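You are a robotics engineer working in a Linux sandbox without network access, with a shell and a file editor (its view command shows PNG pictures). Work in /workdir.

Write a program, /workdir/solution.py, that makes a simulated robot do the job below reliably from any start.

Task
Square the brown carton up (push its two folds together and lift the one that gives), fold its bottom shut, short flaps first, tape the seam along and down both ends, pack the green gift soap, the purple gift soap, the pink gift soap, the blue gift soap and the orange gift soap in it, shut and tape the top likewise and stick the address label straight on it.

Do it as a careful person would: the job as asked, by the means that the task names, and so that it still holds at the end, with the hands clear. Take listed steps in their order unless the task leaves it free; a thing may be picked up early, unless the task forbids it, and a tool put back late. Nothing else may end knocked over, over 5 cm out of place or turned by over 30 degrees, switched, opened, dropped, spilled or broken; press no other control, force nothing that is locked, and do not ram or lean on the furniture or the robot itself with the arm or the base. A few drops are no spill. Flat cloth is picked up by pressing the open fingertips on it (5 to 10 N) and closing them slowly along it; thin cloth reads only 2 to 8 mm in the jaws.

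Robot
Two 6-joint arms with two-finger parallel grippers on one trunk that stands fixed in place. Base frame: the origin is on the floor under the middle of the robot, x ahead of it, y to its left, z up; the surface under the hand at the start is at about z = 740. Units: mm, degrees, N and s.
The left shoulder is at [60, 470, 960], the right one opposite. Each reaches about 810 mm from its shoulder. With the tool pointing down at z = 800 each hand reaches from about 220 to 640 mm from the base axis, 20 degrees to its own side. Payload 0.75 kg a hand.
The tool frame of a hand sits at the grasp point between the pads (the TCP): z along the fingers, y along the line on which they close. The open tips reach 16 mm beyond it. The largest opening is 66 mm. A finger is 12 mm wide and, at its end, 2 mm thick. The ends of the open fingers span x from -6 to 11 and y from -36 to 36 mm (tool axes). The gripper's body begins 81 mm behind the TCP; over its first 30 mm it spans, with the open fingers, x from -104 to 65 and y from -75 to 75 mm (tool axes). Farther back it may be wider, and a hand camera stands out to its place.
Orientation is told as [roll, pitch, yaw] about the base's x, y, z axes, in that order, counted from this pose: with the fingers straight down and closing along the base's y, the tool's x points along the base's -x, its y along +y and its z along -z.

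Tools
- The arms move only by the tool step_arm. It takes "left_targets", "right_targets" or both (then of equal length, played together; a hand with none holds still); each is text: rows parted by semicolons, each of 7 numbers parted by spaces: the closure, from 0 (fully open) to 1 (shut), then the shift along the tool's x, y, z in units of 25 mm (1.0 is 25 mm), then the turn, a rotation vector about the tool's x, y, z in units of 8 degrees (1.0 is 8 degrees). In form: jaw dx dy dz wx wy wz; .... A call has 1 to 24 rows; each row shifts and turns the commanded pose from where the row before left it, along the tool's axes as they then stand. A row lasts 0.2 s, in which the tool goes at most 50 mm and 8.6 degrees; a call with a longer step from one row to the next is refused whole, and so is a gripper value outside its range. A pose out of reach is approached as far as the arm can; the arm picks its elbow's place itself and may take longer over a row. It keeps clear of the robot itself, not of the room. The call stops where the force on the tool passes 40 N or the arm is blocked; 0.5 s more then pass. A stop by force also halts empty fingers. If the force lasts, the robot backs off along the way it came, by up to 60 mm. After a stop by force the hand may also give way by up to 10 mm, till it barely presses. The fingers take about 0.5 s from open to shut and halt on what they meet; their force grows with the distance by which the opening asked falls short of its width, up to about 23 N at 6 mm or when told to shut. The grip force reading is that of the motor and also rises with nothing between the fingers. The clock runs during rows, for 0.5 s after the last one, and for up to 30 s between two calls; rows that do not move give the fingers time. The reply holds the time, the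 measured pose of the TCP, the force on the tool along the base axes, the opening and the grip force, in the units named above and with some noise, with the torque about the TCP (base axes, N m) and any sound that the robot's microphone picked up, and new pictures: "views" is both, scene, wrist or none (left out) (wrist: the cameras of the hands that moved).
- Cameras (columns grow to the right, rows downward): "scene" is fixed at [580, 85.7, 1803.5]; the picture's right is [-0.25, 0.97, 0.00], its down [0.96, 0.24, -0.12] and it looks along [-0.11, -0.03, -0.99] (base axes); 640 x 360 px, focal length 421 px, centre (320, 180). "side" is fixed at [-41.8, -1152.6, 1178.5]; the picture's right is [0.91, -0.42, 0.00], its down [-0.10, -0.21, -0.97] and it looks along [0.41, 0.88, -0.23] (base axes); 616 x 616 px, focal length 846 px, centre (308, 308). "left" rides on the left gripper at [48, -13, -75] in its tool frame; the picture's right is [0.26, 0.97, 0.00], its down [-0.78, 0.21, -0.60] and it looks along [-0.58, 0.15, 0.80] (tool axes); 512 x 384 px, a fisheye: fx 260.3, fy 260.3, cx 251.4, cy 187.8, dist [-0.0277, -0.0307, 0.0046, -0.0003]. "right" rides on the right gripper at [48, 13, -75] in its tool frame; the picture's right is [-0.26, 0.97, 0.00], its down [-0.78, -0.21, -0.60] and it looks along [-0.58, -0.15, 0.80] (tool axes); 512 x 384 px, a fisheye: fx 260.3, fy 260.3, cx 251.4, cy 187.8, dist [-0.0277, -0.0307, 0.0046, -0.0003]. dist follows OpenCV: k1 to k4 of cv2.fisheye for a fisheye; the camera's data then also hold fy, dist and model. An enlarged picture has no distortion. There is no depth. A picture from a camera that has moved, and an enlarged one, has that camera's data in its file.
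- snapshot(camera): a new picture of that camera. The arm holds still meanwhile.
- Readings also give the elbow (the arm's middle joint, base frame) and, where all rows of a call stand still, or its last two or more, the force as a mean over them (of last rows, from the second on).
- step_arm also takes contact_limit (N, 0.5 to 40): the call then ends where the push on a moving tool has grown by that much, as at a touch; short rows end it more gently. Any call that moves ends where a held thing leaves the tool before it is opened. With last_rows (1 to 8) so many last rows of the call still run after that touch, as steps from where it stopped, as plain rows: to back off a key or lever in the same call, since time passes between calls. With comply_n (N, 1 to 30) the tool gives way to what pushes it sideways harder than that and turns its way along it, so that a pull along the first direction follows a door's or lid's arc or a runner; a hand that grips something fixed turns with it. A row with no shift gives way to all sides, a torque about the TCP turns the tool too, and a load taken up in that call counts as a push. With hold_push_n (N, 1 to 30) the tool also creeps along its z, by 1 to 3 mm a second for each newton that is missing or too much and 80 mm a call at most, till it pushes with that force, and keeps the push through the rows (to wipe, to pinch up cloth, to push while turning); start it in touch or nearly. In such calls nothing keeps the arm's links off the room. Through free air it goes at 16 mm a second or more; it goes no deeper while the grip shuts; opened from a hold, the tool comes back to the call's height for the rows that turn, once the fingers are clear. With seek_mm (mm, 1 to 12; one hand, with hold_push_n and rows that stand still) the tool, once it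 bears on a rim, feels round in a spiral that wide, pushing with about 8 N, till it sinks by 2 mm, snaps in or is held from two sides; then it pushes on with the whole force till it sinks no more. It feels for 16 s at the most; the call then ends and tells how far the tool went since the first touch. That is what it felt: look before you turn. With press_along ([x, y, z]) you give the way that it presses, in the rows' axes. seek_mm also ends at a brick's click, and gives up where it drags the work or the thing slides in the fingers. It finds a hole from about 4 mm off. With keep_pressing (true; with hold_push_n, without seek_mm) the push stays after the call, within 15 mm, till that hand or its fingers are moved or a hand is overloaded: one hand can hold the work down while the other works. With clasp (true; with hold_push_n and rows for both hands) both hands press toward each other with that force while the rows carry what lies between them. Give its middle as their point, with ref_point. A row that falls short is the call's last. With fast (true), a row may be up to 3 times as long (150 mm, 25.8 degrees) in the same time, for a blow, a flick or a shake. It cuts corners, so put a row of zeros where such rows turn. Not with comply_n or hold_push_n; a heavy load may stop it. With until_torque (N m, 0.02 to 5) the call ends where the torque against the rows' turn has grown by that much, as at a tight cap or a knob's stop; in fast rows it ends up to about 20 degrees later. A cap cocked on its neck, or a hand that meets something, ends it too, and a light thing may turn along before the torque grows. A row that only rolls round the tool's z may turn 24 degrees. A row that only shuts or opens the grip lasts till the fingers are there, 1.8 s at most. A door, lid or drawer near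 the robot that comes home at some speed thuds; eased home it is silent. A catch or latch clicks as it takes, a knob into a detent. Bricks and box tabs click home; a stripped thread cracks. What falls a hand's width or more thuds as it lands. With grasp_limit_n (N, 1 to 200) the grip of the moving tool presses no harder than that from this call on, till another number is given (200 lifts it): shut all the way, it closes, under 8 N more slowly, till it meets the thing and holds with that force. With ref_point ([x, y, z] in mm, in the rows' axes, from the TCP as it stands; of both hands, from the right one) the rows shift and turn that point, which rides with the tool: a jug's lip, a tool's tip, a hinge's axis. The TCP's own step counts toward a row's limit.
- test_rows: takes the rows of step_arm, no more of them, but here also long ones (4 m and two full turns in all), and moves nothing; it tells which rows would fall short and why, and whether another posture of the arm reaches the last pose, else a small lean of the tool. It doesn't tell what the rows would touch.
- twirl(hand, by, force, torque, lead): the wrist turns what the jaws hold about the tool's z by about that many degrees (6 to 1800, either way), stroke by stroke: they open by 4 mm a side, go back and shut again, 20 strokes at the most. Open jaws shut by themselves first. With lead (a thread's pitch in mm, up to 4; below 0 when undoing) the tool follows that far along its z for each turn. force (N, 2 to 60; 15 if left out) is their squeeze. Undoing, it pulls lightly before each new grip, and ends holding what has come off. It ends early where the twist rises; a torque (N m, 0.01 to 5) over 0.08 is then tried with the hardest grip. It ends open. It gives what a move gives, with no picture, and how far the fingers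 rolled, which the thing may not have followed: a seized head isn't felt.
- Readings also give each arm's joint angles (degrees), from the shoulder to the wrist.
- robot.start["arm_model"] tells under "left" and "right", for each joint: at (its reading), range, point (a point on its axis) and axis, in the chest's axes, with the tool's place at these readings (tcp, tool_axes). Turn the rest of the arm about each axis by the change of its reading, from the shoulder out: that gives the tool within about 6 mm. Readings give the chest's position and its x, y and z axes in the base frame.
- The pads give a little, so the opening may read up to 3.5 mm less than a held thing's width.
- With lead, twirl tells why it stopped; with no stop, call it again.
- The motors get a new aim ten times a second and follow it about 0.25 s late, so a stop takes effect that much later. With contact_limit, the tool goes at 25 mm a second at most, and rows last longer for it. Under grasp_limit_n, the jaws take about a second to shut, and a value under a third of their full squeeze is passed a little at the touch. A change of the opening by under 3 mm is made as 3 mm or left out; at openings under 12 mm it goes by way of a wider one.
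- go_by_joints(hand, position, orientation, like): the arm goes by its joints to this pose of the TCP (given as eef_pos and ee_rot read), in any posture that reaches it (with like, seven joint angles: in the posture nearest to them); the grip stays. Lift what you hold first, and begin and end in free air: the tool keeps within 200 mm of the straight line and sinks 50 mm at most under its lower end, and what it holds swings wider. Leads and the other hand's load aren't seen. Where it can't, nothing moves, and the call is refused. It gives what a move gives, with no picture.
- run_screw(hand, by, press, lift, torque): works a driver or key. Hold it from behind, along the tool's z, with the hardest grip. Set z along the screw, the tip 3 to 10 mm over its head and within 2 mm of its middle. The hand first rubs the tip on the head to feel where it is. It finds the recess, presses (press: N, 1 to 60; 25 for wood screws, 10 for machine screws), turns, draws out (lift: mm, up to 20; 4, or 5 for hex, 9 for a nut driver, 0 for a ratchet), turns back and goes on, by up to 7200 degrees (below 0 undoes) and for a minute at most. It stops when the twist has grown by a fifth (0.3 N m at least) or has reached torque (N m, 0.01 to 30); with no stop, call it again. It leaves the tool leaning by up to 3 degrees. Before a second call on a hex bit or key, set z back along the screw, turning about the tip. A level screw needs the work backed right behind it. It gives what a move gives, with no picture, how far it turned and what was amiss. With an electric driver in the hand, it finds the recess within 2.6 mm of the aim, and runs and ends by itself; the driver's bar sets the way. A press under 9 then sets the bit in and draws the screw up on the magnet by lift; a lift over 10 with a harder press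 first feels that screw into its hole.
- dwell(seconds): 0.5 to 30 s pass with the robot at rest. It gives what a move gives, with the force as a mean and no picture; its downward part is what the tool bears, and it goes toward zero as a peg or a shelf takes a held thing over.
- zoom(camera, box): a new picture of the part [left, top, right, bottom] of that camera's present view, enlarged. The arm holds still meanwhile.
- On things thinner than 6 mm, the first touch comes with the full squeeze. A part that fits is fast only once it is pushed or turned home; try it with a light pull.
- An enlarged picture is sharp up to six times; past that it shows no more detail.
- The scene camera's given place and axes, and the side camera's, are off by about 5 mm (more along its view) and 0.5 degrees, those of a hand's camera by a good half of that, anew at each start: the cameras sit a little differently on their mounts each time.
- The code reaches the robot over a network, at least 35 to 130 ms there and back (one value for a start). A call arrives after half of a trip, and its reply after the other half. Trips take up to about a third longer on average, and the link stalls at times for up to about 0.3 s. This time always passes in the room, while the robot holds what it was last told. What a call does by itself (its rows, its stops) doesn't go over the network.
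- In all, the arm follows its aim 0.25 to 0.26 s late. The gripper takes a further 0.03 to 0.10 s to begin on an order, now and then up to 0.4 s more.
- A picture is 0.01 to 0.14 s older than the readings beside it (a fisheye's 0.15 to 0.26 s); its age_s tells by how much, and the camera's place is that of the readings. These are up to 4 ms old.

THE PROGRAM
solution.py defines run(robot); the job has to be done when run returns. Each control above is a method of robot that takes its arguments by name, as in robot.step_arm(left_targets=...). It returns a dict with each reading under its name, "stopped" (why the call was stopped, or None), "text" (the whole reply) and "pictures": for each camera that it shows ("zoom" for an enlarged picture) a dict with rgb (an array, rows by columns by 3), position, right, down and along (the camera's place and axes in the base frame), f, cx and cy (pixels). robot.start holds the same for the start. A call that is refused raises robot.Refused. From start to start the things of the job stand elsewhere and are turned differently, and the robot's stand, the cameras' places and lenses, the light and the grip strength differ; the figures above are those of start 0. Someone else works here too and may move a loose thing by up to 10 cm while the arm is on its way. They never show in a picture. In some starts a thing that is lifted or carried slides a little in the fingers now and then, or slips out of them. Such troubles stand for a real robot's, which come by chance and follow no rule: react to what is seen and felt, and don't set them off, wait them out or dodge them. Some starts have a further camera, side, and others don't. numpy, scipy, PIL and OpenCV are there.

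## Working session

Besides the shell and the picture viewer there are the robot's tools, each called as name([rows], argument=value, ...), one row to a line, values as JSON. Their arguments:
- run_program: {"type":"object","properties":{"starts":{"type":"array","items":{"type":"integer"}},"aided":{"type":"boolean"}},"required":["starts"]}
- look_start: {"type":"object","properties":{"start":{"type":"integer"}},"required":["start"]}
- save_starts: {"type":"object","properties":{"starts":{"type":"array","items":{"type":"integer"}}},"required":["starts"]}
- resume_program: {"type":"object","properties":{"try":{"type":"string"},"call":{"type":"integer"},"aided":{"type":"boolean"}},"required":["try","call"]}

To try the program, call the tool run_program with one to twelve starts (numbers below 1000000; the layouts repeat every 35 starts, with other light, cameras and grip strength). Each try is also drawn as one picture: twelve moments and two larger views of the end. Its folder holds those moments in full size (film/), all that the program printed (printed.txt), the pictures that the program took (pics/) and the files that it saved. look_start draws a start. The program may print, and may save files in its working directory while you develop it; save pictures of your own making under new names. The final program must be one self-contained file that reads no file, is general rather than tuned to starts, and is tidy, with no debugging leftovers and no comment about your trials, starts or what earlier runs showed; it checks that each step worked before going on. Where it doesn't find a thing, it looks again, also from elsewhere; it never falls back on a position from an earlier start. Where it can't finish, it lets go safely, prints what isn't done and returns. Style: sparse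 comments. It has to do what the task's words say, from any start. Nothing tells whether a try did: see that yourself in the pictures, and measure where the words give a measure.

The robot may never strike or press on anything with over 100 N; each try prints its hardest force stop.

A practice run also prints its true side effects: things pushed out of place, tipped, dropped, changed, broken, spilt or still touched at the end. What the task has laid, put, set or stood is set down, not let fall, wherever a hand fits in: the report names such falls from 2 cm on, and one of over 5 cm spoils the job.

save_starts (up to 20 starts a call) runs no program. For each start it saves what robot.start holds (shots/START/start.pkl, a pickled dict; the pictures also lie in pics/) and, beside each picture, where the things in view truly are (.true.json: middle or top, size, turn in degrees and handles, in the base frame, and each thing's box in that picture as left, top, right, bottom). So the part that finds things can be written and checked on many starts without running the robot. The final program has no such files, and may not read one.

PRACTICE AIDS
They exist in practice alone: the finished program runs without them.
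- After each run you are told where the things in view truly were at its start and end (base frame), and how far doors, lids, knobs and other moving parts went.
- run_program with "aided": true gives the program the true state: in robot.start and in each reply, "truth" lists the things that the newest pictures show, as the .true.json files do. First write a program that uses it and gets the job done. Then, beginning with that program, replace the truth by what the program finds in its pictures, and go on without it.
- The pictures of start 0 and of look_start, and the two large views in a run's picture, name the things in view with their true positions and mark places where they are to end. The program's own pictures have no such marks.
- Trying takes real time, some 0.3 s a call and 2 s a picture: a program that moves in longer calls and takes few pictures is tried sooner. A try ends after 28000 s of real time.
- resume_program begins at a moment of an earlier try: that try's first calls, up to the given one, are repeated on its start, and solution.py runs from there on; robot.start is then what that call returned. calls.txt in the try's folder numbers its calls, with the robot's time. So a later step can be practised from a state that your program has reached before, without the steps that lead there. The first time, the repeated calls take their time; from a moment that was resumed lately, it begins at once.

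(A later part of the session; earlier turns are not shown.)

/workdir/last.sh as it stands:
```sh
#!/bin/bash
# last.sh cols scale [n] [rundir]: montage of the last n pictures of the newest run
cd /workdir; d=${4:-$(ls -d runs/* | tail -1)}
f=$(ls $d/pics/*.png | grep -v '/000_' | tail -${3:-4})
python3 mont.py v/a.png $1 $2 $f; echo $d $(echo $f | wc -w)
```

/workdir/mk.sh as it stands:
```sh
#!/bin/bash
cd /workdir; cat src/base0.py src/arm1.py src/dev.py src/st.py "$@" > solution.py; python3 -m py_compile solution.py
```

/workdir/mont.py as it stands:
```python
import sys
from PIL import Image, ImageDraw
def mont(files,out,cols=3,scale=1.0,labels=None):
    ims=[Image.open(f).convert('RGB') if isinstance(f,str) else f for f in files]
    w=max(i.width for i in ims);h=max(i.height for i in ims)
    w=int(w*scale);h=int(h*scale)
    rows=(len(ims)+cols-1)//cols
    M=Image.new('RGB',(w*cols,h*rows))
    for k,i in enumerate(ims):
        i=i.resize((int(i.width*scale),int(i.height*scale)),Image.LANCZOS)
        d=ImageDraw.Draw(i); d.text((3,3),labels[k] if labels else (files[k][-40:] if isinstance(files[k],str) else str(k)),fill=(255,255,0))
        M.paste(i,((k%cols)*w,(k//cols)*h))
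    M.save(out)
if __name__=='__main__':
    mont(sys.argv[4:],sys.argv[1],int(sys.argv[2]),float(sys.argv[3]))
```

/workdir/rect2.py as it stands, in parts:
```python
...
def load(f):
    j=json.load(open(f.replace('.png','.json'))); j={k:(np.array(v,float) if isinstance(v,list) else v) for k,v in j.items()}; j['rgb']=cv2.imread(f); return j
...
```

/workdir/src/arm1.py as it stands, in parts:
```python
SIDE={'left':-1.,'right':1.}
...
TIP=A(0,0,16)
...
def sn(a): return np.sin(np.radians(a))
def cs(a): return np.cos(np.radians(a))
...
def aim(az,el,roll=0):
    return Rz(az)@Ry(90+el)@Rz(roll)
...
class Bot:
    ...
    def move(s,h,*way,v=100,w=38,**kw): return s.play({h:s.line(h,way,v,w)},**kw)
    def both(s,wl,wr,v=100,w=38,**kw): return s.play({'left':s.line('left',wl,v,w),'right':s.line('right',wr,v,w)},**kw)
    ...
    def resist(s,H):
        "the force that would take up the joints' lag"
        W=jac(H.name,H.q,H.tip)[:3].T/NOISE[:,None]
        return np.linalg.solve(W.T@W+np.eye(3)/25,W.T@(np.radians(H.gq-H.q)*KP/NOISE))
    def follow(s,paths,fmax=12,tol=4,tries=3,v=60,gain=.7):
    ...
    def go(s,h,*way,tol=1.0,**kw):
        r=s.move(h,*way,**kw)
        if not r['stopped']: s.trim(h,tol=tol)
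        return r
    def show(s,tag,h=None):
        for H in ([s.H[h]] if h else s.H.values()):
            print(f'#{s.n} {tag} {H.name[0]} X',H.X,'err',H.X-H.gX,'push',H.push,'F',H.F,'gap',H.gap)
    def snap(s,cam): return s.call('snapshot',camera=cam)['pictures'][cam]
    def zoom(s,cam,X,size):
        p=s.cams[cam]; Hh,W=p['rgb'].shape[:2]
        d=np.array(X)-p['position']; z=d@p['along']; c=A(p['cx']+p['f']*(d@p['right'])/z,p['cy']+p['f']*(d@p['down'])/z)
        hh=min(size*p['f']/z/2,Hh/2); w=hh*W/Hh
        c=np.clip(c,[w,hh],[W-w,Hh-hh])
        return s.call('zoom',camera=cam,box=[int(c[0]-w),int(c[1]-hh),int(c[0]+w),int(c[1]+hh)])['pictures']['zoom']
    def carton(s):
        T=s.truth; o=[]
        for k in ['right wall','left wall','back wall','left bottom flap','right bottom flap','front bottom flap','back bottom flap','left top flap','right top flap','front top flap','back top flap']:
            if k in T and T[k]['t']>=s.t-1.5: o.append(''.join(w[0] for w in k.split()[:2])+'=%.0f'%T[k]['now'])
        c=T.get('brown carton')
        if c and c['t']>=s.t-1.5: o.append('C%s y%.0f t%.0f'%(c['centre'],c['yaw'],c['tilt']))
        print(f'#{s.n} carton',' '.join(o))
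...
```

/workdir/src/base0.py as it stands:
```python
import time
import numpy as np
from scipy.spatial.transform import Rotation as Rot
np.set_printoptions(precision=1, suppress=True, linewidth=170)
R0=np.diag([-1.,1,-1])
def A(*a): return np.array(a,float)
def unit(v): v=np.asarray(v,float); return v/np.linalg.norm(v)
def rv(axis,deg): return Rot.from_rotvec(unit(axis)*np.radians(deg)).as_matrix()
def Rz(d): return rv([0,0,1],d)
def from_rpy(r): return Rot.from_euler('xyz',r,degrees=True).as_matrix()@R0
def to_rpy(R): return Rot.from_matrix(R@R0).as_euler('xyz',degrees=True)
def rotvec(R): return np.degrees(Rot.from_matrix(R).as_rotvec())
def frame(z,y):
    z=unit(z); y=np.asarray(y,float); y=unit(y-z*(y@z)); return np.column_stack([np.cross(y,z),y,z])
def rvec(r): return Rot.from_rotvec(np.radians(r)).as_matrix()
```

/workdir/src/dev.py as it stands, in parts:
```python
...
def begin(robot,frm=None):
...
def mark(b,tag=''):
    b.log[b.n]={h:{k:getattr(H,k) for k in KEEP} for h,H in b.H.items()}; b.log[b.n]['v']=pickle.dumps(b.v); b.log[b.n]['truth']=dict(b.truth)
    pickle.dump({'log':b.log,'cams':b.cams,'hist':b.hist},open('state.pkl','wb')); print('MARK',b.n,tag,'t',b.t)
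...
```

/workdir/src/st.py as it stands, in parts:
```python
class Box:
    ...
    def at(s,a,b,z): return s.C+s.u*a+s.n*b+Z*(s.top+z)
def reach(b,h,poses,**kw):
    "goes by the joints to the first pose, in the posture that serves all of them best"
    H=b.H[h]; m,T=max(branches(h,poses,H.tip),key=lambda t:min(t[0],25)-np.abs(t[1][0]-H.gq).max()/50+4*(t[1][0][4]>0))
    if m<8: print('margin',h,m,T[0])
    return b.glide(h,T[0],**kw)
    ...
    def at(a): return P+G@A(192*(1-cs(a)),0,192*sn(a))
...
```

View /workdir/v/a.png

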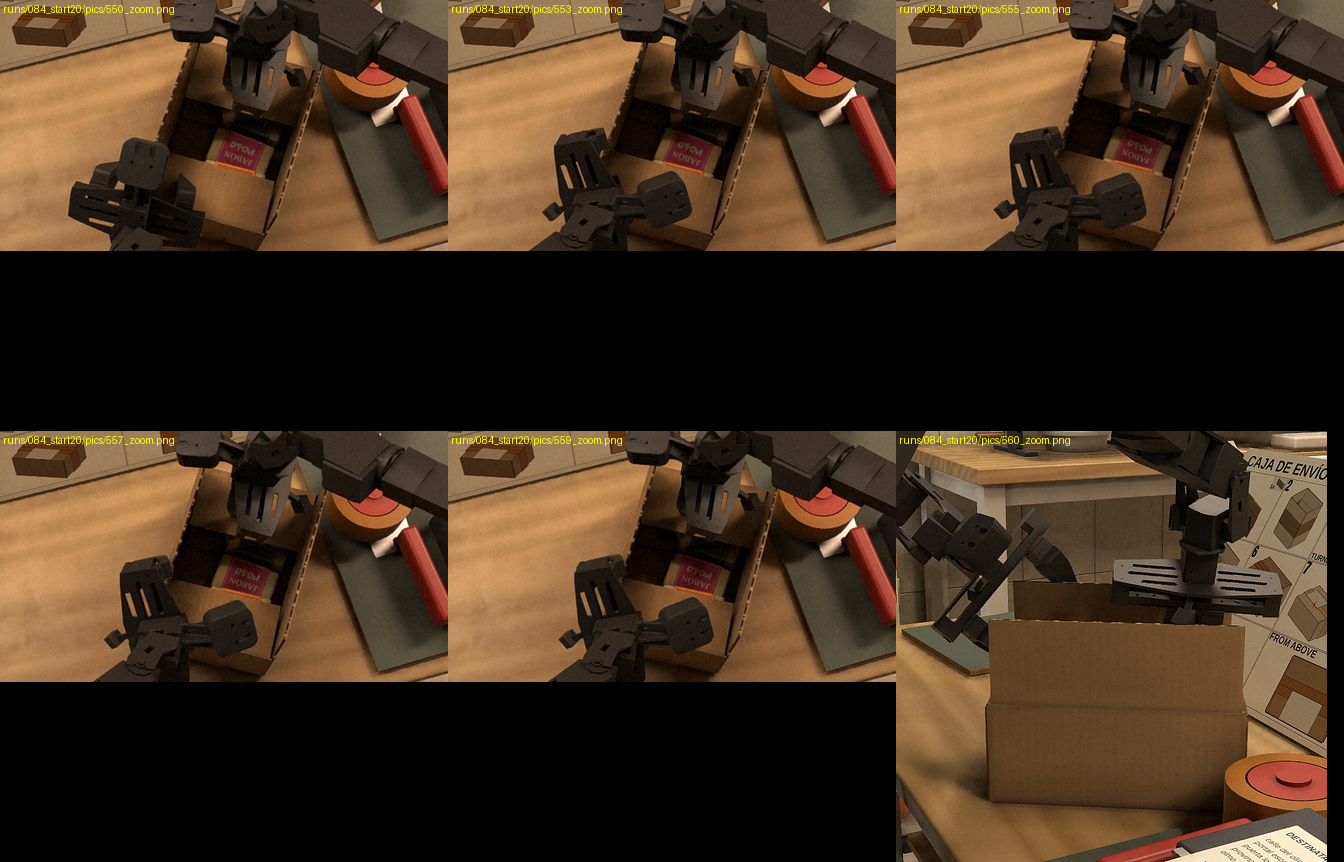

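```bash
cd /workdir; grep -H "carton " runs/04[0-7]*/printed.txt runs/059*/printed.txt runs/06[0-5]*/printed.txt | grep -E "fb=([1-9]|[0-9][0-9])|bb=([1-9]|[0-9][0-9])" | sed 's/runs.//; s/_start.*txt//; s/ [lr]w=[0-9]*//g; s/ bw=[0-9]*//; s/ [lrfb]t=-*[0-9]*//g' | head -60; python3 - <<'E'
import json,glob
f=sorted(glob.glob('/workdir/shots/20/pics/000_*.true.json'))
seen=set()
for x in f:
    for t in json.load(open(x)) if isinstance(json.load(open(x)),list) else json.load(open(x))['things']:
        if 'carton' in t['name'] and t['name'] not in seen: seen.add(t['name']); print({k:v for k,v in t.items() if k not in('box',)})
E
```

```text
040:#166 carton lb=0 rb=2 fb=0 bb=1 C[412.0, 26.0, 847.0] y-89 t44
040:#172 carton lb=0 rb=1 fb=0 bb=1 C[328.0, -26.0, 861.0] y-86 t90
040:#174 carton lb=0 rb=1 fb=0 bb=1 C[328.0, -26.0, 861.0] y-86 t90
041:#183 carton lb=0 rb=1 fb=0 bb=1 C[328.0, -26.0, 861.0] y-86 t90
041:#187 carton lb=17 rb=16 fb=0 bb=1 C[334.0, -27.0, 861.0] y-84 t90
046:#246 carton lb=81 rb=85 fb=12 bb=23 C[343.0, -48.0, 861.0] y-75 t90
046:#257 carton lb=84 rb=88 fb=4 bb=26 C[399.0, -35.0, 861.0] y-68 t90
046:#265 carton lb=82 rb=88 fb=2 bb=36 C[409.0, -28.0, 862.0] y-70 t90
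046:#269 carton lb=80 rb=88 fb=2 bb=28 C[408.0, -29.0, 861.0] y-70 t90
047:#246 carton lb=91 rb=92 fb=9 bb=10 C[328.0, -27.0, 861.0] y-83 t90
047:#254 carton lb=91 rb=92 fb=26 bb=26 C[329.0, -28.0, 862.0] y-83 t90
047:#263 carton lb=91 rb=92 fb=59 bb=48 C[326.0, -29.0, 861.0] y-83 t90
047:#274 carton lb=91 rb=92 fb=86 bb=77 C[323.0, -28.0, 861.0] y-84 t90
047:#278 carton lb=91 rb=92 fb=50 bb=45 C[326.0, -28.0, 861.0] y-84 t90
061:#237 carton lb=94 rb=95 fb=82 bb=90 C[483.0, 45.0, 861.0] y134 t90
061:#263 carton rb=95 fb=90 bb=90 C[484.0, 48.0, 861.0] y135 t90
065:#173 carton lb=0 rb=1 fb=1 bb=-1 C[444.0, -26.0, 861.0] y148 t90
065:#241 carton lb=94 rb=88 fb=50 bb=53 C[441.0, -17.0, 861.0] y146 t90
065:#254 carton lb=94 rb=90 fb=90 bb=89 C[441.0, -17.0, 862.0] y146 t90
{'name': 'brown carton', 'centre': [478.0, 74.0, 742.0], 'size': [220.0, 91.0, 4.0], 'yaw': -85.0, 'tilt': 0, 'foot_top_z': [740.0, 743.0]}
{'name': 'brown carton inside', 'top': [438.0, 70.0, 818.0], 'size': [208.0, 138.0], 'yaw': -85.0}
{'name': 'brown carton back bottom flap', 'centre': [408.0, -83.0, 751.0], 'handles': [[381.0, -122.0, 751.0]], 'moves': 'turns', 'axis': [0.09, -1.0, 0.0], 'pivot': [446.0, -80.0, 751.0], 'now': 0.0, 'shut_open': [90.0, 0.0]}
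{'name': 'brown carton right bottom flap', 'centre': [415.0, -118.0, 744.0], 'handles': [[383.0, -97.0, 744.0]], 'moves': 'turns', 'axis': [-0.09, 1.0, -0.03], 'pivot': [453.0, -114.0, 744.0], 'now': -0.0, 'shut_open': [90.0, 0.0]}
{'name': 'brown carton front bottom flap', 'centre': [394.0, 66.0, 742.0], 'handles': [[361.0, 99.0, 742.0]], 'moves': 'turns', 'axis': [-0.09, 1.0, 0.0], 'pivot': [432.0, 69.0, 742.0], 'now': 0.0, 'shut_open': [90.0, 0.0]}
{'name': 'brown carton back wall', 'centre': [491.0, -76.0, 751.0], 'moves': 'turns', 'axis': [-1.0, -0.09, 0.0], 'pivot': [501.0, -185.0, 749.0], 'now': 178.0, 'shut_open': [90.0, 0.0]}
{'name': 'brown carton left bottom flap', 'centre': [395.0, 101.0, 748.0], 'handles': [[367.0, 75.0, 749.0]], 'moves': 'turns', 'axis': [0.09, -1.0, 0.03], 'pivot': [433.0, 105.0, 748.0], 'now': 0.0, 'shut_open': [90.0, 0.0]}
{'name': 'brown carton right wall', 'centre': [495.0, -111.0, 744.0], 'moves': 'turns', 'axis': [-1.0, -0.09, 0.0], 'pivot': [488.0, -36.0, 743.0], 'now': 2.0, 'shut_open': [90.0, 0.0]}
{'name': 'brown carton left wall', 'centre': [474.0, 109.0, 748.0], 'moves': 'turns', 'axis': [-1.0, -0.09, 0.0], 'pivot': [481.0, 34.0, 749.0], 'now': 2.0, 'shut_open': [90.0, 0.0]}
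```

```bash
cd /workdir; cat > src/e2.py <<'E'
def run(robot):
    b=begin(robot,('084_start20',493)); B=Box(*b.v['B'])
    def look(t): b.zoom('scene',B.at(0,0,20),300); b.carton(); b.show(t)
    b.snap('left'); b.snap('right'); b.zoom('side',B.at(80,60,50),160)
    b.move('right',(b.R.gX+Z*9,None,None,O),v=20); look('r up')
    b.move('left',(b.L.gX+Z*9,None,None,O),v=20); look('l up'); b.snap('left')
E
./mk.sh src/e2.py; rm -f v/a.png
```

```text
(no output)
```

resume_program(try="084_start20", call=493, aided=true)

```text
start 20: the program ran to its end; ended at 702 s after 8 calls; force stops 0; side effects: parcel left top is still touched; parcel right top is still touched; parcel front top is still touched; picture: runs/085_start20/film.png
truly, at the start (base frame, mm): brown carton middle [478.0, 74.0, 742.0], turned -85.0 degrees; green gift soap middle [615.0, 306.0, 764.0], turned 100.0 degrees; brown carton inside top [438.0, 70.0, 818.0], turned -85.0 degrees; purple gift soap middle [602.0, 415.0, 764.0], turned 93.0 degrees; pink gift soap middle [531.0, 296.0, 764.0], turned 95.0 degrees; blue gift soap middle [517.0, 405.0, 764.0], turned 102.0 degrees; orange gift soap middle [440.0, 340.0, 764.0], turned 99.0 degrees; address label middle [372.0, -438.0, 824.0], turned -89.0 degrees; brown carton back bottom flap middle [408.0, -83.0, 751.0], turned to 0.0 degrees (shut 90.0, open 0.0); brown carton right bottom flap middle [415.0, -118.0, 744.0], turned to -0.0 degrees (shut 90.0, open 0.0); brown carton front bottom flap middle [394.0, 66.0, 742.0], turned to 0.0 degrees (shut 90.0, open 0.0); brown carton back wall middle [491.0, -76.0, 751.0], turned to 178.0 degrees (shut 90.0, open 0.0); brown carton left bottom flap middle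 [395.0, 101.0, 748.0], turned to 0.0 degrees (shut 90.0, open 0.0); brown carton right wall middle [495.0, -111.0, 744.0], turned to 2.0 degrees (shut 90.0, open 0.0); soap board middle [524.0, 351.0, 744.0], turned 97.0 degrees; brown carton left wall middle [474.0, 109.0, 748.0], turned to 2.0 degrees (shut 90.0, open 0.0)
truly, at the end (base frame, mm): brown carton middle [476.0, -40.0, 787.0], turned -29.0 degrees; green gift soap middle [479.0, -157.0, 762.0], turned 57.0 degrees; brown carton inside top [438.0, -107.0, 748.0], turned -29.0 degrees; purple gift soap middle [383.0, -100.0, 762.0], turned 62.0 degrees; pink gift soap middle [431.0, -125.0, 758.0], turned 57.0 degrees; blue gift soap middle [498.0, -151.0, 792.0], turned 89.0 degrees; orange gift soap middle [383.0, -99.0, 792.0], turned 64.0 degrees; address label middle [372.0, -439.0, 824.0], turned -89.0 degrees; brown carton right top flap middle [504.0, -146.0, 830.0], turned to 89.4 degrees (shut 90.0, open 0.0); brown carton front top flap middle [474.0, -44.0, 871.0], turned to 5.6 degrees (shut 90.0, open 0.0); brown carton left top flap middle [377.0, -72.0, 827.0], turned to 92.5 degrees (shut 90.0, open 0.0); brown carton right wall middle [538.0, -163.0, 787.0], turned to 87.7 degrees (shut 90.0, open 0.0); brown carton right bottom flap middle [504.0, -146.0, 745.0], turned to 89.7 degrees (shut 90.0, open 0.0); brown carton left wall middle [343.0, -54.0, 787.0], turned to 87.7 degrees (shut 90.0, open 0.0); brown carton back top flap middle [406.0, -177.0, 871.0], turned to 0.2 degrees (shut 90.0, open 0.0); brown carton front bottom flap middle [457.0, -74.0, 742.0], turned to 90.0 degrees (shut 90.0, open 0.0)
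truly, parts that move: brown carton back bottom flap turns from 90 (shut) to 0 (open) degrees: 0 at the start, 0 to 0 on the way, 0 at the end; brown carton right bottom flap turns from 90 (shut) to 0 (open) degrees: -0 at the start, -0 to 89.7 on the way, 89.7 at the end; brown carton front bottom flap turns from 90 (shut) to 0 (open) degrees: 0 at the start, 0 to 90 on the way, 90 at the end; brown carton back wall turns from 90 (shut) to 0 (open) degrees: 178 at the start, 178 to 178 on the way, 178 at the end; brown carton left bottom flap turns from 90 (shut) to 0 (open) degrees: 0 at the start, 0 to 0 on the way, 0 at the end; brown carton right wall turns from 90 (shut) to 0 (open) degrees: 2 at the start, 2 to 87.7 on the way, 87.7 at the end; brown carton left wall turns from 90 (shut) to 0 (open) degrees: 2 at the start, 2 to 87.7 on the way, 87.7 at the end; brown carton right top flap turns from 90 (shut) to 0 (open) degrees: 101 at the start, 89.4 to 102.6 on the way, 89.4 at the end
#498 carton rw=88 lw=88 rb=90 fb=90 lt=105 rt=90 ft=8 bt=0 C[483.0, -36.0, 787.0] y-32 t90
#498 r up l X [400.4 -28.4 823.4] err [24.  18.8 -0.6] push [  0.   0. -10.] F [-3.3 17.3 12.6] gap 65.1
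#498 r up r X [ 506.1 -108.1  835.1] err [ 4.8 -4.1  2. ] push [0. 0. 0.] F [ 3.1  0.9 -4.7] gap 0.0
#500 carton rw=88 lw=88 rb=90 fb=90 lt=93 rt=89 ft=6 bt=0 C[476.0, -40.0, 787.0] y-29 t90
#500 l up l X [392.3 -35.6 831.8] err [16.  11.6 -1.2] push [0. 0. 0.] F [ 2.4  0.3 -5. ] gap 65.9
#500 l up r X [ 504.2 -106.2  835.5] err [ 3.  -2.3  2.4] push [0. 0. 0.] F [ 1.6  1.4 -5.4] gap 0.0
```

```bash
cd /workdir; ./last.sh 3 0.8 6
```

```text
runs/085_start20 6
```

View /workdir/v/a.png

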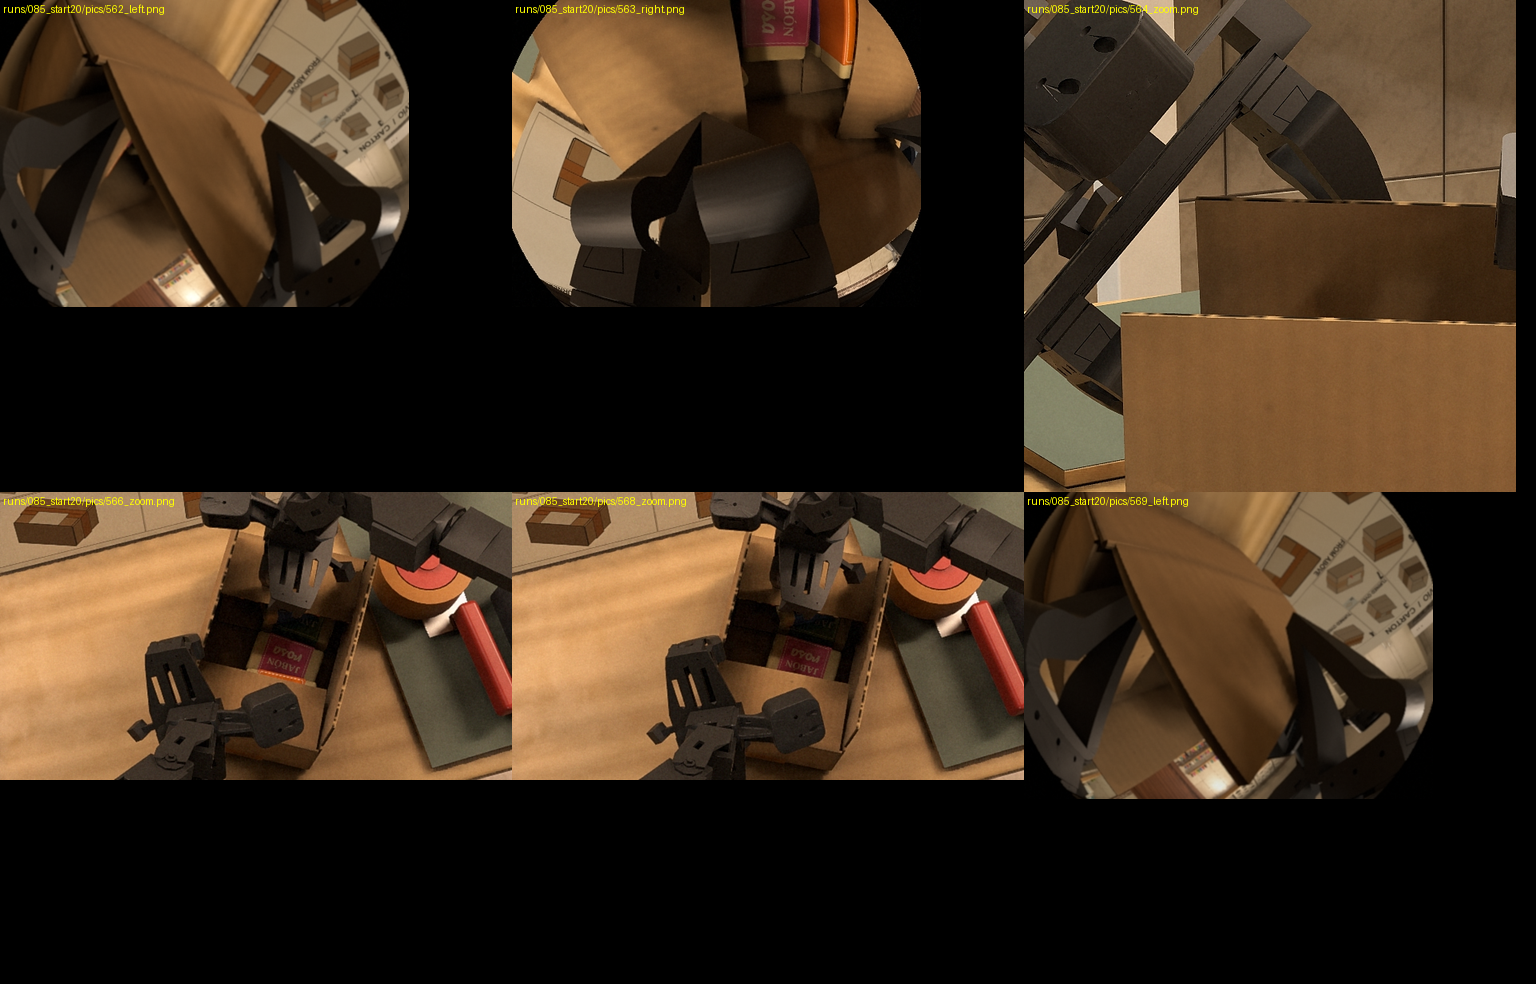

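```bash
cd /workdir; cat runs/047*/printed.txt | cut -c1-170 | tail -30; echo; cat runs/059*/printed.txt | cut -c1-170 | tail -24
```

```text
#229 carton rw=88 lw=88 bw=92 lb=91 rb=92 fb=-1 bb=-1 rt=-0 C[323.0, -30.0, 861.0] y-83 t90
MARK 237  t 348.8
#244 15 l X [463.5  28.5 963.8] err [2.7 3.  0. ] push [-2.7 -2.8 -3. ] F [ 9.9 -2.3  0.4] gap 0.0
#244 15 r X [330.4  13.1 963.1] err [-1.3  1.2 -0.7] push [ 3.3 -1.  -0.3] F [-6.5 -5.6  1.2] gap 0.0
#246 carton rw=87 lw=87 bw=93 lb=91 rb=92 fb=9 bb=10 ft=1 C[328.0, -27.0, 861.0] y-83 t90
#252 30 l X [446.9  25.1 959. ] err [0.3 1.1 0.3] push [-6.  -2.3 -3.3] F [ 25.2 -10.    0.3] gap 0.0
#252 30 r X [347.1  13.6 957.8] err [ 1.1  0.2 -0.9] push [ 9.5  2.4 -5.3] F [-10.4  -6.6   2.9] gap 0.0
#254 carton rw=87 lw=87 bw=93 lb=91 rb=92 fb=26 bb=26 ft=1 C[329.0, -28.0, 862.0] y-83 t90
#261 60 l X [428.9  22.2 942.6] err [-0.2 -0.   6.7] push [-1.5 -1.4 -2.6] F [11.6 -6.3  2. ] gap 0.0
#261 60 r X [366.1  15.2 939. ] err [ 2.6 -0.1  3.1] push [ 1.3  0.4 -7. ] F [-2.1 -4.7  6.8] gap 0.0
#263 carton rw=87 lw=87 bw=93 lb=91 rb=92 fb=59 bb=48 ft=3 C[326.0, -29.0, 861.0] y-83 t90
#272 85 l X [423.2  19.9 915.9] err [-2.3 -1.9  1.7] push [-2.2 -0.4 -2.9] F [-4.6  3.6  6.1] gap 0.0
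#272 85 r X [365.2  19.4 918.8] err [-1.8  3.8  4.6] push [-0.2 -0.7 -0. ] F [-1.7 -5.1  7.2] gap 0.0
#274 carton lw=87 bw=93 lb=91 rb=92 fb=86 bb=77 lt=0 ft=5 C[323.0, -28.0, 861.0] y-84 t90
MARK 275  t 384.1
#278 carton rw=87 lw=87 bw=93 lb=91 rb=92 fb=50 bb=45 ft=2 C[326.0, -28.0, 861.0] y-84 t90
MARK 278  t 385.9

#190 45 l X [384.3  46.3 943.2] err [-0.8 -0.2  1.7] push [ 5.6 -3.6 -8.1] F [-11.5  13.7   1.4] gap 0.0
#190 45 r X [500.  -52.1 943.7] err [-1.1  2.2  2.3] push [-2.4  4.7 -8.5] F [22.5 11.1  6.6] gap 0.0
#197 90 l X [395.5  41.4 903.8] err [ 2.   2.2 -2.2] push [  0.9  -0.8 -10.3] F [-1.4  4.6  4. ] gap 0.0
#197 90 r X [485.6 -41.5 902.1] err [-7.   5.5 -3.9] push [ 2.6  3.1 -7.9] F [-0.7  1.9  0.8] gap 0.0
#205 carton rw=86 lw=86 bw=94 lb=156 rb=158 fb=-2 lt=0 rt=-0 C[480.0, 33.0, 861.0] y138 t90
#205 155 l X [373.4  54.7 867.9] err [-0.7 -1.4 -0.1] push [-0.5 -0.2 -9.3] F [-6.1 11.8 -0.2] gap 0.0
#205 155 r X [510.2 -62.6 866.9] err [-1.8  1.3 -1.1] push [ 1.3 -2.8 -2.5] F [-2.4  4.8  6.4] gap 0.0
#209 carton rw=87 lw=87 bw=93 lb=103 rb=104 fb=-2 bb=-1 lt=0 C[477.0, 37.0, 861.0] y137 t90
#209 0 l X [391.1  42.3 933.4] err [0.6 0.4 3.2] push [0. 0. 0.] F [  9.8 -14.7  -0.3] gap 0.0
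#209 0 r X [495.7 -49.4 933.5] err [-0.1  0.3  3.2] push [0. 0. 0.] F [11.9 10.1 -2. ] gap 0.0
MARK 209  t 270.2
```

```bash
cd /workdir
cat > src/e2.py <<'E'
def run(robot):
    b=begin(robot,('082_start20',453)); B=Box(*b.v['B'])
    def look(t): b.zoom('scene',B.at(0,0,20),300); b.carton(); b.show(t); print('res',b.resist(b.L),b.resist(b.R))
    def pose(h,a):
        s=-SIDE[h]; out=s*B.n
        return B.at(10,s*76.5,-2)+58*(out*sn(a)+Z*cs(a))-4*(out*cs(a)-Z*sn(a)),aim(B.dl+(0 if h=='right' else 205),62)
    for h in SIDE:
        b.H[h].tip=TIP; b.H[h].jaw=1; X,R=pose(h,-22); reach(b,h,[(X+Z*70,R),(X,R),pose(h,60)]); b.go(h,(X,))
    for aa in ((-10,0),(10,20),(30,40),(50,60)):
        b.follow({h:[pose(h,a) for a in aa] for h in SIDE},tol=4); look(str(aa))
    b.zoom('side',B.at(0,0,20),400)
    b.both(*[[pose(h,a)+(None,O) for a in (45,20,0)] for h in SIDE]); b.both([(b.L.gX+Z*70,)],[(b.R.gX+Z*70,)]); look('free'); mark(b)
    def pose(a): return B.at(0,76.5,-2)+62*(-B.n*sn(a)+Z*cs(a))+3*(B.n*cs(a)+Z*sn(a)),aim(B.dl+215,38)
    X,R=pose(-60); reach(b,'left',[(X+Z*70,R),(X,R)]); b.go('left',(X,))
    for aa in ((-45,-30,-15,0),(10,20),(30,45)):
        b.follow({'left':[pose(a) for a in aa]},tol=4); look(str(aa))
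E
./mk.sh src/e2.py; python3 dry.py; rm -f v/a.png
```

```text
Traceback (most recent call last):
  File "/workdir/dry.py", line 28, in <module>
    M['run'](Fake()); print('dry ok')
    ~~~~~~~~^^^^^^^^
  File "/workdir/solution.py", line 412, in run
    b.H[h].tip=TIP; b.H[h].jaw=1; X,R=pose(h,-22); reach(b,h,[(X+Z*70,R),(X,R),pose(h,60)]); b.go(h,(X,))
                                                   ~~~~~^^^^^^^^^^^^^^^^^^^^^^^^^^^^^^^^^^^
  File "/workdir/solution.py", line 286, in reach
    H=b.H[h]; m,T=max(branches(h,poses,H.tip),key=lambda t:min(t[0],25)-np.abs(t[1][0]-H.gq).max()/50+4*(t[1][0][4]>0))
                  ~~~^^^^^^^^^^^^^^^^^^^^^^^^^^^^^^^^^^^^^^^^^^^^^^^^^^^^^^^^^^^^^^^^^^^^^^^^^^^^^^^^^^^^^^^^^^^^^^^^^^
ValueError: max() iterable argument is empty
```

resume_program(try="082_start20", call=453, aided=true)

```text
start 20: the program crashed; ended at 658 s after 0 calls; force stops 0; side effects: none; picture: runs/086_start20/film.png
truly, at the start (base frame, mm): brown carton middle [478.0, 74.0, 742.0], turned -85.0 degrees; green gift soap middle [615.0, 306.0, 764.0], turned 100.0 degrees; brown carton inside top [438.0, 70.0, 818.0], turned -85.0 degrees; purple gift soap middle [602.0, 415.0, 764.0], turned 93.0 degrees; pink gift soap middle [531.0, 296.0, 764.0], turned 95.0 degrees; blue gift soap middle [517.0, 405.0, 764.0], turned 102.0 degrees; orange gift soap middle [440.0, 340.0, 764.0], turned 99.0 degrees; address label middle [372.0, -438.0, 824.0], turned -89.0 degrees; brown carton back bottom flap middle [408.0, -83.0, 751.0], turned to 0.0 degrees (shut 90.0, open 0.0); brown carton right bottom flap middle [415.0, -118.0, 744.0], turned to -0.0 degrees (shut 90.0, open 0.0); brown carton front bottom flap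 middle [394.0, 66.0, 742.0], turned to 0.0 degrees (shut 90.0, open 0.0); brown carton back wall middle [491.0, -76.0, 751.0], turned to 178.0 degrees (shut 90.0, open 0.0); brown carton left bottom flap middle [395.0, 101.0, 748.0], turned to 0.0 degrees (shut 90.0, open 0.0); brown carton right wall middle [495.0, -111.0, 744.0], turned to 2.0 degrees (shut 90.0, open 0.0); soap board middle [524.0, 351.0, 744.0], turned 97.0 degrees; brown carton left wall middle [474.0, 109.0, 748.0], turned to 2.0 degrees (shut 90.0, open 0.0)
truly, at the end (base frame, mm): brown carton middle [480.0, -23.0, 787.0], turned -34.0 degrees; green gift soap middle [474.0, -139.0, 762.0], turned 53.0 degrees; brown carton inside top [437.0, -87.0, 748.0], turned -34.0 degrees; pink gift soap middle [429.0, -104.0, 759.0], turned 53.0 degrees; blue gift soap middle [493.0, -135.0, 792.0], turned 84.0 degrees; orange gift soap middle [383.0, -75.0, 792.0], turned 60.0 degrees; address label middle [372.0, -439.0, 824.0], turned -89.0 degrees; brown carton back top flap middle [400.0, -154.0, 871.0], turned to 0.2 degrees (shut 90.0, open 0.0); brown carton left top flap middle [347.0, -27.0, 867.0], turned to 0.0 degrees (shut 90.0, open 0.0); brown carton back wall middle [400.0, -154.0, 787.0], turned to 92.4 degrees (shut 90.0, open 0.0); brown carton right top flap middle [533.0, -150.0, 867.0], turned to 1.0 degrees (shut 90.0, open 0.0); brown carton front top flap middle [480.0, -23.0, 871.0], turned to 0.5 degrees (shut 90.0, open 0.0); brown carton left wall middle [347.0, -27.0, 787.0], turned to 87.6 degrees (shut 90.0, open 0.0); brown carton back bottom flap middle [421.0, -123.0, 742.0], turned to 90.1 degrees (shut 90.0, open 0.0); brown carton left bottom flap middle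 [379.0, -47.0, 745.0], turned to 89.8 degrees (shut 90.0, open 0.0); brown carton right wall middle [533.0, -151.0, 787.0], turned to 87.6 degrees (shut 90.0, open 0.0)
truly, parts that move: brown carton back bottom flap turns from 90 (shut) to 0 (open) degrees: 0 at the start, 0 to 90.1 on the way, 90.1 at the end; brown carton right bottom flap turns from 90 (shut) to 0 (open) degrees: -0 at the start, -0 to -0 on the way, -0 at the end; brown carton front bottom flap turns from 90 (shut) to 0 (open) degrees: 0 at the start, 0 to 0 on the way, 0 at the end; brown carton back wall turns from 90 (shut) to 0 (open) degrees: 178 at the start, 92.4 to 178 on the way, 92.4 at the end; brown carton left bottom flap turns from 90 (shut) to 0 (open) degrees: 0 at the start, 0 to 89.8 on the way, 89.8 at the end; brown carton right wall turns from 90 (shut) to 0 (open) degrees: 2 at the start, 2 to 87.6 on the way, 87.6 at the end; brown carton left wall turns from 90 (shut) to 0 (open) degrees: 2 at the start, 2 to 87.6 on the way, 87.6 at the end; brown carton back top flap turns from 90 (shut) to 0 (open) degrees: 0.2 at the start, 0.2 to 0.2 on the way, 0.2 at the end
Traceback (most recent call last):
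  File "solution.py", line 412, in run
    b.H[h].tip=TIP; b.H[h].jaw=1; X,R=pose(h,-22); reach(b,h,[(X+Z*70,R),(X,R),pose(h,60)]); b.go(h,(X,))
                                                   ~~~~~^^^^^^^^^^^^^^^^^^^^^^^^^^^^^^^^^^^
  File "solution.py", line 286, in reach
    H=b.H[h]; m,T=max(branches(h,poses,H.tip),key=lambda t:min(t[0],25)-np.abs(t[1][0]-H.gq).max()/50+4*(t[1][0][4]>0))
                  ~~~^^^^^^^^^^^^^^^^^^^^^^^^^^^^^^^^^^^^^^^^^^^^^^^^^^^^^^^^^^^^^^^^^^^^^^^^^^^^^^^^^^^^^^^^^^^^^^^^^^
ValueError: max() iterable argument is empty
```

```bash
cd /workdir; ./last.sh 3 0.6 9
```

```text
runs/086_start20 1
```

View /workdir/v/a.png

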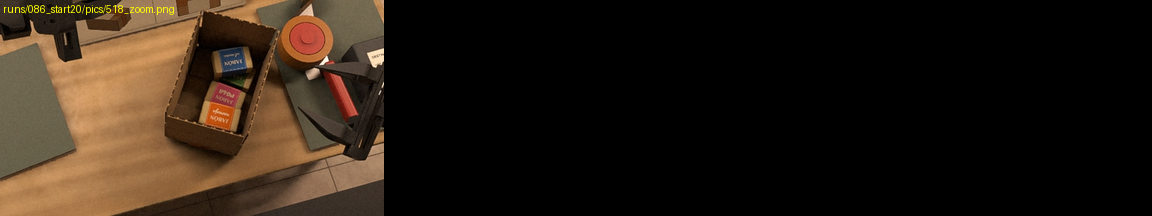

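```bash
cd /workdir; sed -i "s/b=begin(robot,('082_start20',453)); B=Box(\*b.v\['B'\])/b=begin(robot,('080_start20',443)); B=Box(418,26,90,835)/; s/aim(B.dl+(0 if h=='right' else 205),62)/aim(B.dl+(-15 if h=='right' else 195),58)/; s/reach(b,h,\[(X+Z\*70,R),(X,R),pose(h,60)\])/arrive(b,h,[(X+Z*50,R),(X,R),pose(h,60)],lift=10)/" src/e2.py; ./mk.sh src/e2.py; python3 dry.py; rm -f v/a.png
```

```text
res [0. 0. 0.] [0. 0. 0.]
res [ 0. -0.  0.] [0. 0. 0.]
res [ 0. -0.  0.] [0. 0. 0.]
res [0. 0. 0.] [0. 0. 0.]
res [ 0. -0.  0.] [0. 0. 0.]
res [0. 0. 0.] [0. 0. 0.]
  !line 180/420 left margin 50 q6 11 step 2 [  42.2   14.8  118.9  116.2   11.2 -124.6] [410.8 105.  904.4]
  !line 180/420 left margin 49 q6 10 step 2 [  43.4   16.1  117.3  118.1   10.3 -125.7] [410.8  94.4 902.1]
res [0. 0. 0.] [0. 0. 0.]
  !line 180/420 left margin 47 q6 10 step 3 [  44.6   17.7  115.9  121.5    9.6 -128.4] [410.8  84.4 898. ]
  !line 180/420 left margin 40 q6 9 step 4 [  46.    20.2  113.9  129.3    9.1 -135.2] [410.8  71.1 888.8]
res [0. 0. 0.] [0. 0. 0.]
dry ok
```

resume_program(try="080_start20", call=443, aided=true)

```text
start 20: the program ran to its end; ended at 688 s after 58 calls; force stops 0; side effects: parcel front top is still touched; picture: runs/087_start20/film.png
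truly, at the start (base frame, mm): brown carton middle [478.0, 74.0, 742.0], turned -85.0 degrees; green gift soap middle [615.0, 306.0, 764.0], turned 100.0 degrees; brown carton inside top [438.0, 70.0, 818.0], turned -85.0 degrees; purple gift soap middle [602.0, 415.0, 764.0], turned 93.0 degrees; pink gift soap middle [531.0, 296.0, 764.0], turned 95.0 degrees; blue gift soap middle [517.0, 405.0, 764.0], turned 102.0 degrees; orange gift soap middle [440.0, 340.0, 764.0], turned 99.0 degrees; address label middle [372.0, -438.0, 824.0], turned -89.0 degrees; brown carton back bottom flap middle [408.0, -83.0, 751.0], turned to 0.0 degrees (shut 90.0, open 0.0); brown carton right bottom flap middle [415.0, -118.0, 744.0], turned to -0.0 degrees (shut 90.0, open 0.0); brown carton front bottom flap middle [394.0, 66.0, 742.0], turned to 0.0 degrees (shut 90.0, open 0.0); brown carton back wall middle [491.0, -76.0, 751.0], turned to 178.0 degrees (shut 90.0, open 0.0); brown carton left bottom flap middle [395.0, 101.0, 748.0], turned to 0.0 degrees (shut 90.0, open 0.0); brown carton right wall middle [495.0, -111.0, 744.0], turned to 2.0 degrees (shut 90.0, open 0.0); soap board middle [524.0, 351.0, 744.0], turned 97.0 degrees; brown carton left wall middle [474.0, 109.0, 748.0], turned to 2.0 degrees (shut 90.0, open 0.0)
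truly, at the end (base frame, mm): brown carton middle [416.0, 82.0, 787.0], turned -2.0 degrees; green gift soap middle [471.0, -21.0, 762.0], turned 84.0 degrees; brown carton inside top [413.0, 5.0, 748.0], turned -2.0 degrees; purple gift soap middle [360.0, -13.0, 762.0], turned 89.0 degrees; pink gift soap middle [414.0, -14.0, 758.0], turned 84.0 degrees; blue gift soap middle [485.0, -7.0, 792.0], turned 115.0 degrees; orange gift soap middle [359.0, -12.0, 792.0], turned 91.0 degrees; address label middle [372.0, -439.0, 824.0], turned -89.0 degrees; brown carton front top flap middle [415.0, 68.0, 869.0], turned to 21.4 degrees (shut 90.0, open 0.0); brown carton back top flap middle [415.0, -94.0, 864.0], turned to -34.6 degrees (shut 90.0, open 0.0); brown carton right top flap middle [527.0, 1.0, 867.0], turned to 1.0 degrees (shut 90.0, open 0.0); brown carton left top flap middle [304.0, 9.0, 867.0], turned to 0.0 degrees (shut 90.0, open 0.0); brown carton front bottom flap middle [414.0, 44.0, 742.0], turned to 90.0 degrees (shut 90.0, open 0.0); brown carton right wall middle [527.0, 0.0, 787.0], turned to 87.6 degrees (shut 90.0, open 0.0); brown carton left wall middle [304.0, 9.0, 787.0], turned to 87.6 degrees (shut 90.0, open 0.0); brown carton right bottom flap middle [489.0, 1.0, 745.0], turned to 89.7 degrees (shut 90.0, open 0.0)
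truly, parts that move: brown carton back bottom flap turns from 90 (shut) to 0 (open) degrees: 0 at the start, 0 to 90.1 on the way, 90 at the end; brown carton right bottom flap turns from 90 (shut) to 0 (open) degrees: -0 at the start, -0 to 89.7 on the way, 89.7 at the end; brown carton front bottom flap turns from 90 (shut) to 0 (open) degrees: 0 at the start, 0 to 90.1 on the way, 90 at the end; brown carton back wall turns from 90 (shut) to 0 (open) degrees: 178 at the start, 92.4 to 178 on the way, 92.4 at the end; brown carton left bottom flap turns from 90 (shut) to 0 (open) degrees: 0 at the start, 0 to 89.8 on the way, 89.7 at the end; brown carton right wall turns from 90 (shut) to 0 (open) degrees: 2 at the start, 2 to 87.6 on the way, 87.6 at the end; brown carton left wall turns from 90 (shut) to 0 (open) degrees: 2 at the start, 2 to 87.6 on the way, 87.6 at the end; brown carton front top flap turns from 90 (shut) to 0 (open) degrees: 0.5 at the start, -69.5 to 21.4 on the way, 21.4 at the end
1] F [ 4.1  8.6 -1.7] gap 0.0
res [ 1.2 -2.7  1.3] [-2.7 -4.2  4.7]
#467 carton lw=88 bw=92 fb=90 bb=90 lt=0 rt=1 ft=-37 bt=-26 C[414.0, 92.0, 787.0] y-1 t90
#467 (10, 20) l X [403.3 122.  889. ] err [-4.7  3.4  0.2] push [  1.5  -3.1 -14.2] F [ 2.2 -2.2  2.9] gap 0.0
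#467 (10, 20) r X [408.  -67.8 888.1] err [ 0.  -1.2 -0.8] push [ 4.  -1.7 -2.9] F [ 6.6 13.2 -0.8] gap 0.0
res [ 1.  -0.5  4.9] [-2.7 -3.3  8.3]
#472 carton lw=88 bw=92 fb=90 bb=90 lt=0 rt=1 ft=-50 bt=-40 C[414.0, 92.0, 787.0] y-1 t90
#472 (30, 40) l X [408.5 137.3 882.7] err [0.5 0.6 2.7] push [  4.8  -2.5 -12.2] F [  8.8 -10.2   2.3] gap 0.0
#472 (30, 40) r X [409.1 -85.3 879.7] err [ 1.1 -0.6 -0.3] push [ 3.2 -1.7 -2.3] F [ 9.2 13.2 -2.4] gap 0.0
res [-2.5  2.8  8.7] [-4.2 -4.9 11.5]
#479 carton lw=88 bw=92 fb=90 bb=90 lt=0 rt=1 ft=-69 bt=-68 C[414.0, 92.0, 787.0] y-1 t90
#479 (50, 60) l X [406.9 153.3 863. ] err [-1.1  2.6 -2.5] push [  3.6  -4.1 -11.5] F [ 3.4 -3.1  4.1] gap 0.0
#479 (50, 60) r X [ 407.9 -102.2  861.4] err [-0.1 -3.4 -4. ] push [ 2.9  1.9 -7. ] F [-3.2 -0.9  5.3] gap 0.0
res [-0.8  0.5  3.4] [-1.6 -1.1  4.3]
#483 carton rw=88 lw=88 bw=92 fb=90 bb=90 lt=0 rt=1 ft=-36 bt=-35 C[414.0, 92.0, 787.0] y-1 t90
#483 free l X [409.3 100.9 964.5] err [1.3 2.4 3.5] push [0. 0. 0.] F [ 0.6 -1.2 -7.4] gap 0.0
#483 free r X [407.6 -46.1 959.3] err [-0.4  0.4 -1.7] push [0. 0. 0.] F [ 2.2  1.7 -6.7] gap 0.0
res [ 2.  -3.6 -5.9] [ 0.5  0.5 -1.3]
MARK 483  t 671.9
#494 carton rw=88 lw=88 bw=92 fb=90 lt=0 rt=1 ft=-10 bt=-35 C[414.0, 92.0, 787.0] y-1 t90
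#494 (-45, -30, -15, 0) l X [417.3 107.1 892.4] err [-0.7  1.6 -2.6] push [  2.1  -4.8 -11.9] F [-2.6  6.1  2.9] gap 0.0
#494 (-45, -30, -15, 0) r X [407.6 -46.2 959.5] err [-0.4  0.3 -1.5] push [0. 0. 0.] F [ 2.9  3.  -5.7] gap 0.0
res [ 11.6 -11.2   6.7] [ 0.9  1.1 -2.1]
#498 carton rw=88 lw=88 bw=92 fb=90 lt=0 rt=1 ft=1 bt=-35 C[416.0, 82.0, 787.0] y-2 t90
#498 (10, 20) l X [415.2  84.  892.8] err [-2.8 -0.2  0.5] push [ 4.6 -7.7 -7.9] F [-6.2 10.3  3.4] gap 0.0
#498 (10, 20) r X [407.6 -46.2 959.5] err [-0.4  0.3 -1.5] push [0. 0. 0.] F [ 1.7  2.4 -6.5] gap 0.0
res [ 2.7 -2.   0.8] [ 0.9  1.1 -2.1]
#501 carton rw=88 lw=88 bw=92 rb=90 fb=90 lt=0 rt=1 ft=21 bt=-35 C[416.0, 82.0, 787.0] y-2 t90
#501 (30, 45) l X [418.   62.5 880. ] err [-0.   1.7  1. ] push [ 5.1 -8.  -8.1] F [-5.1 11.3  4.5] gap 0.0
#501 (30, 45) r X [407.6 -46.2 959.6] err [-0.4  0.3 -1.4] push [0. 0. 0.] F [ 1.6  2.1 -5.6] gap 0.0
res [-4.3  3.9 -2.4] [ 1.   1.2 -2.1]
```

```bash
cd /workdir; ./last.sh 3 0.6 9
```

```text
runs/087_start20 9
```

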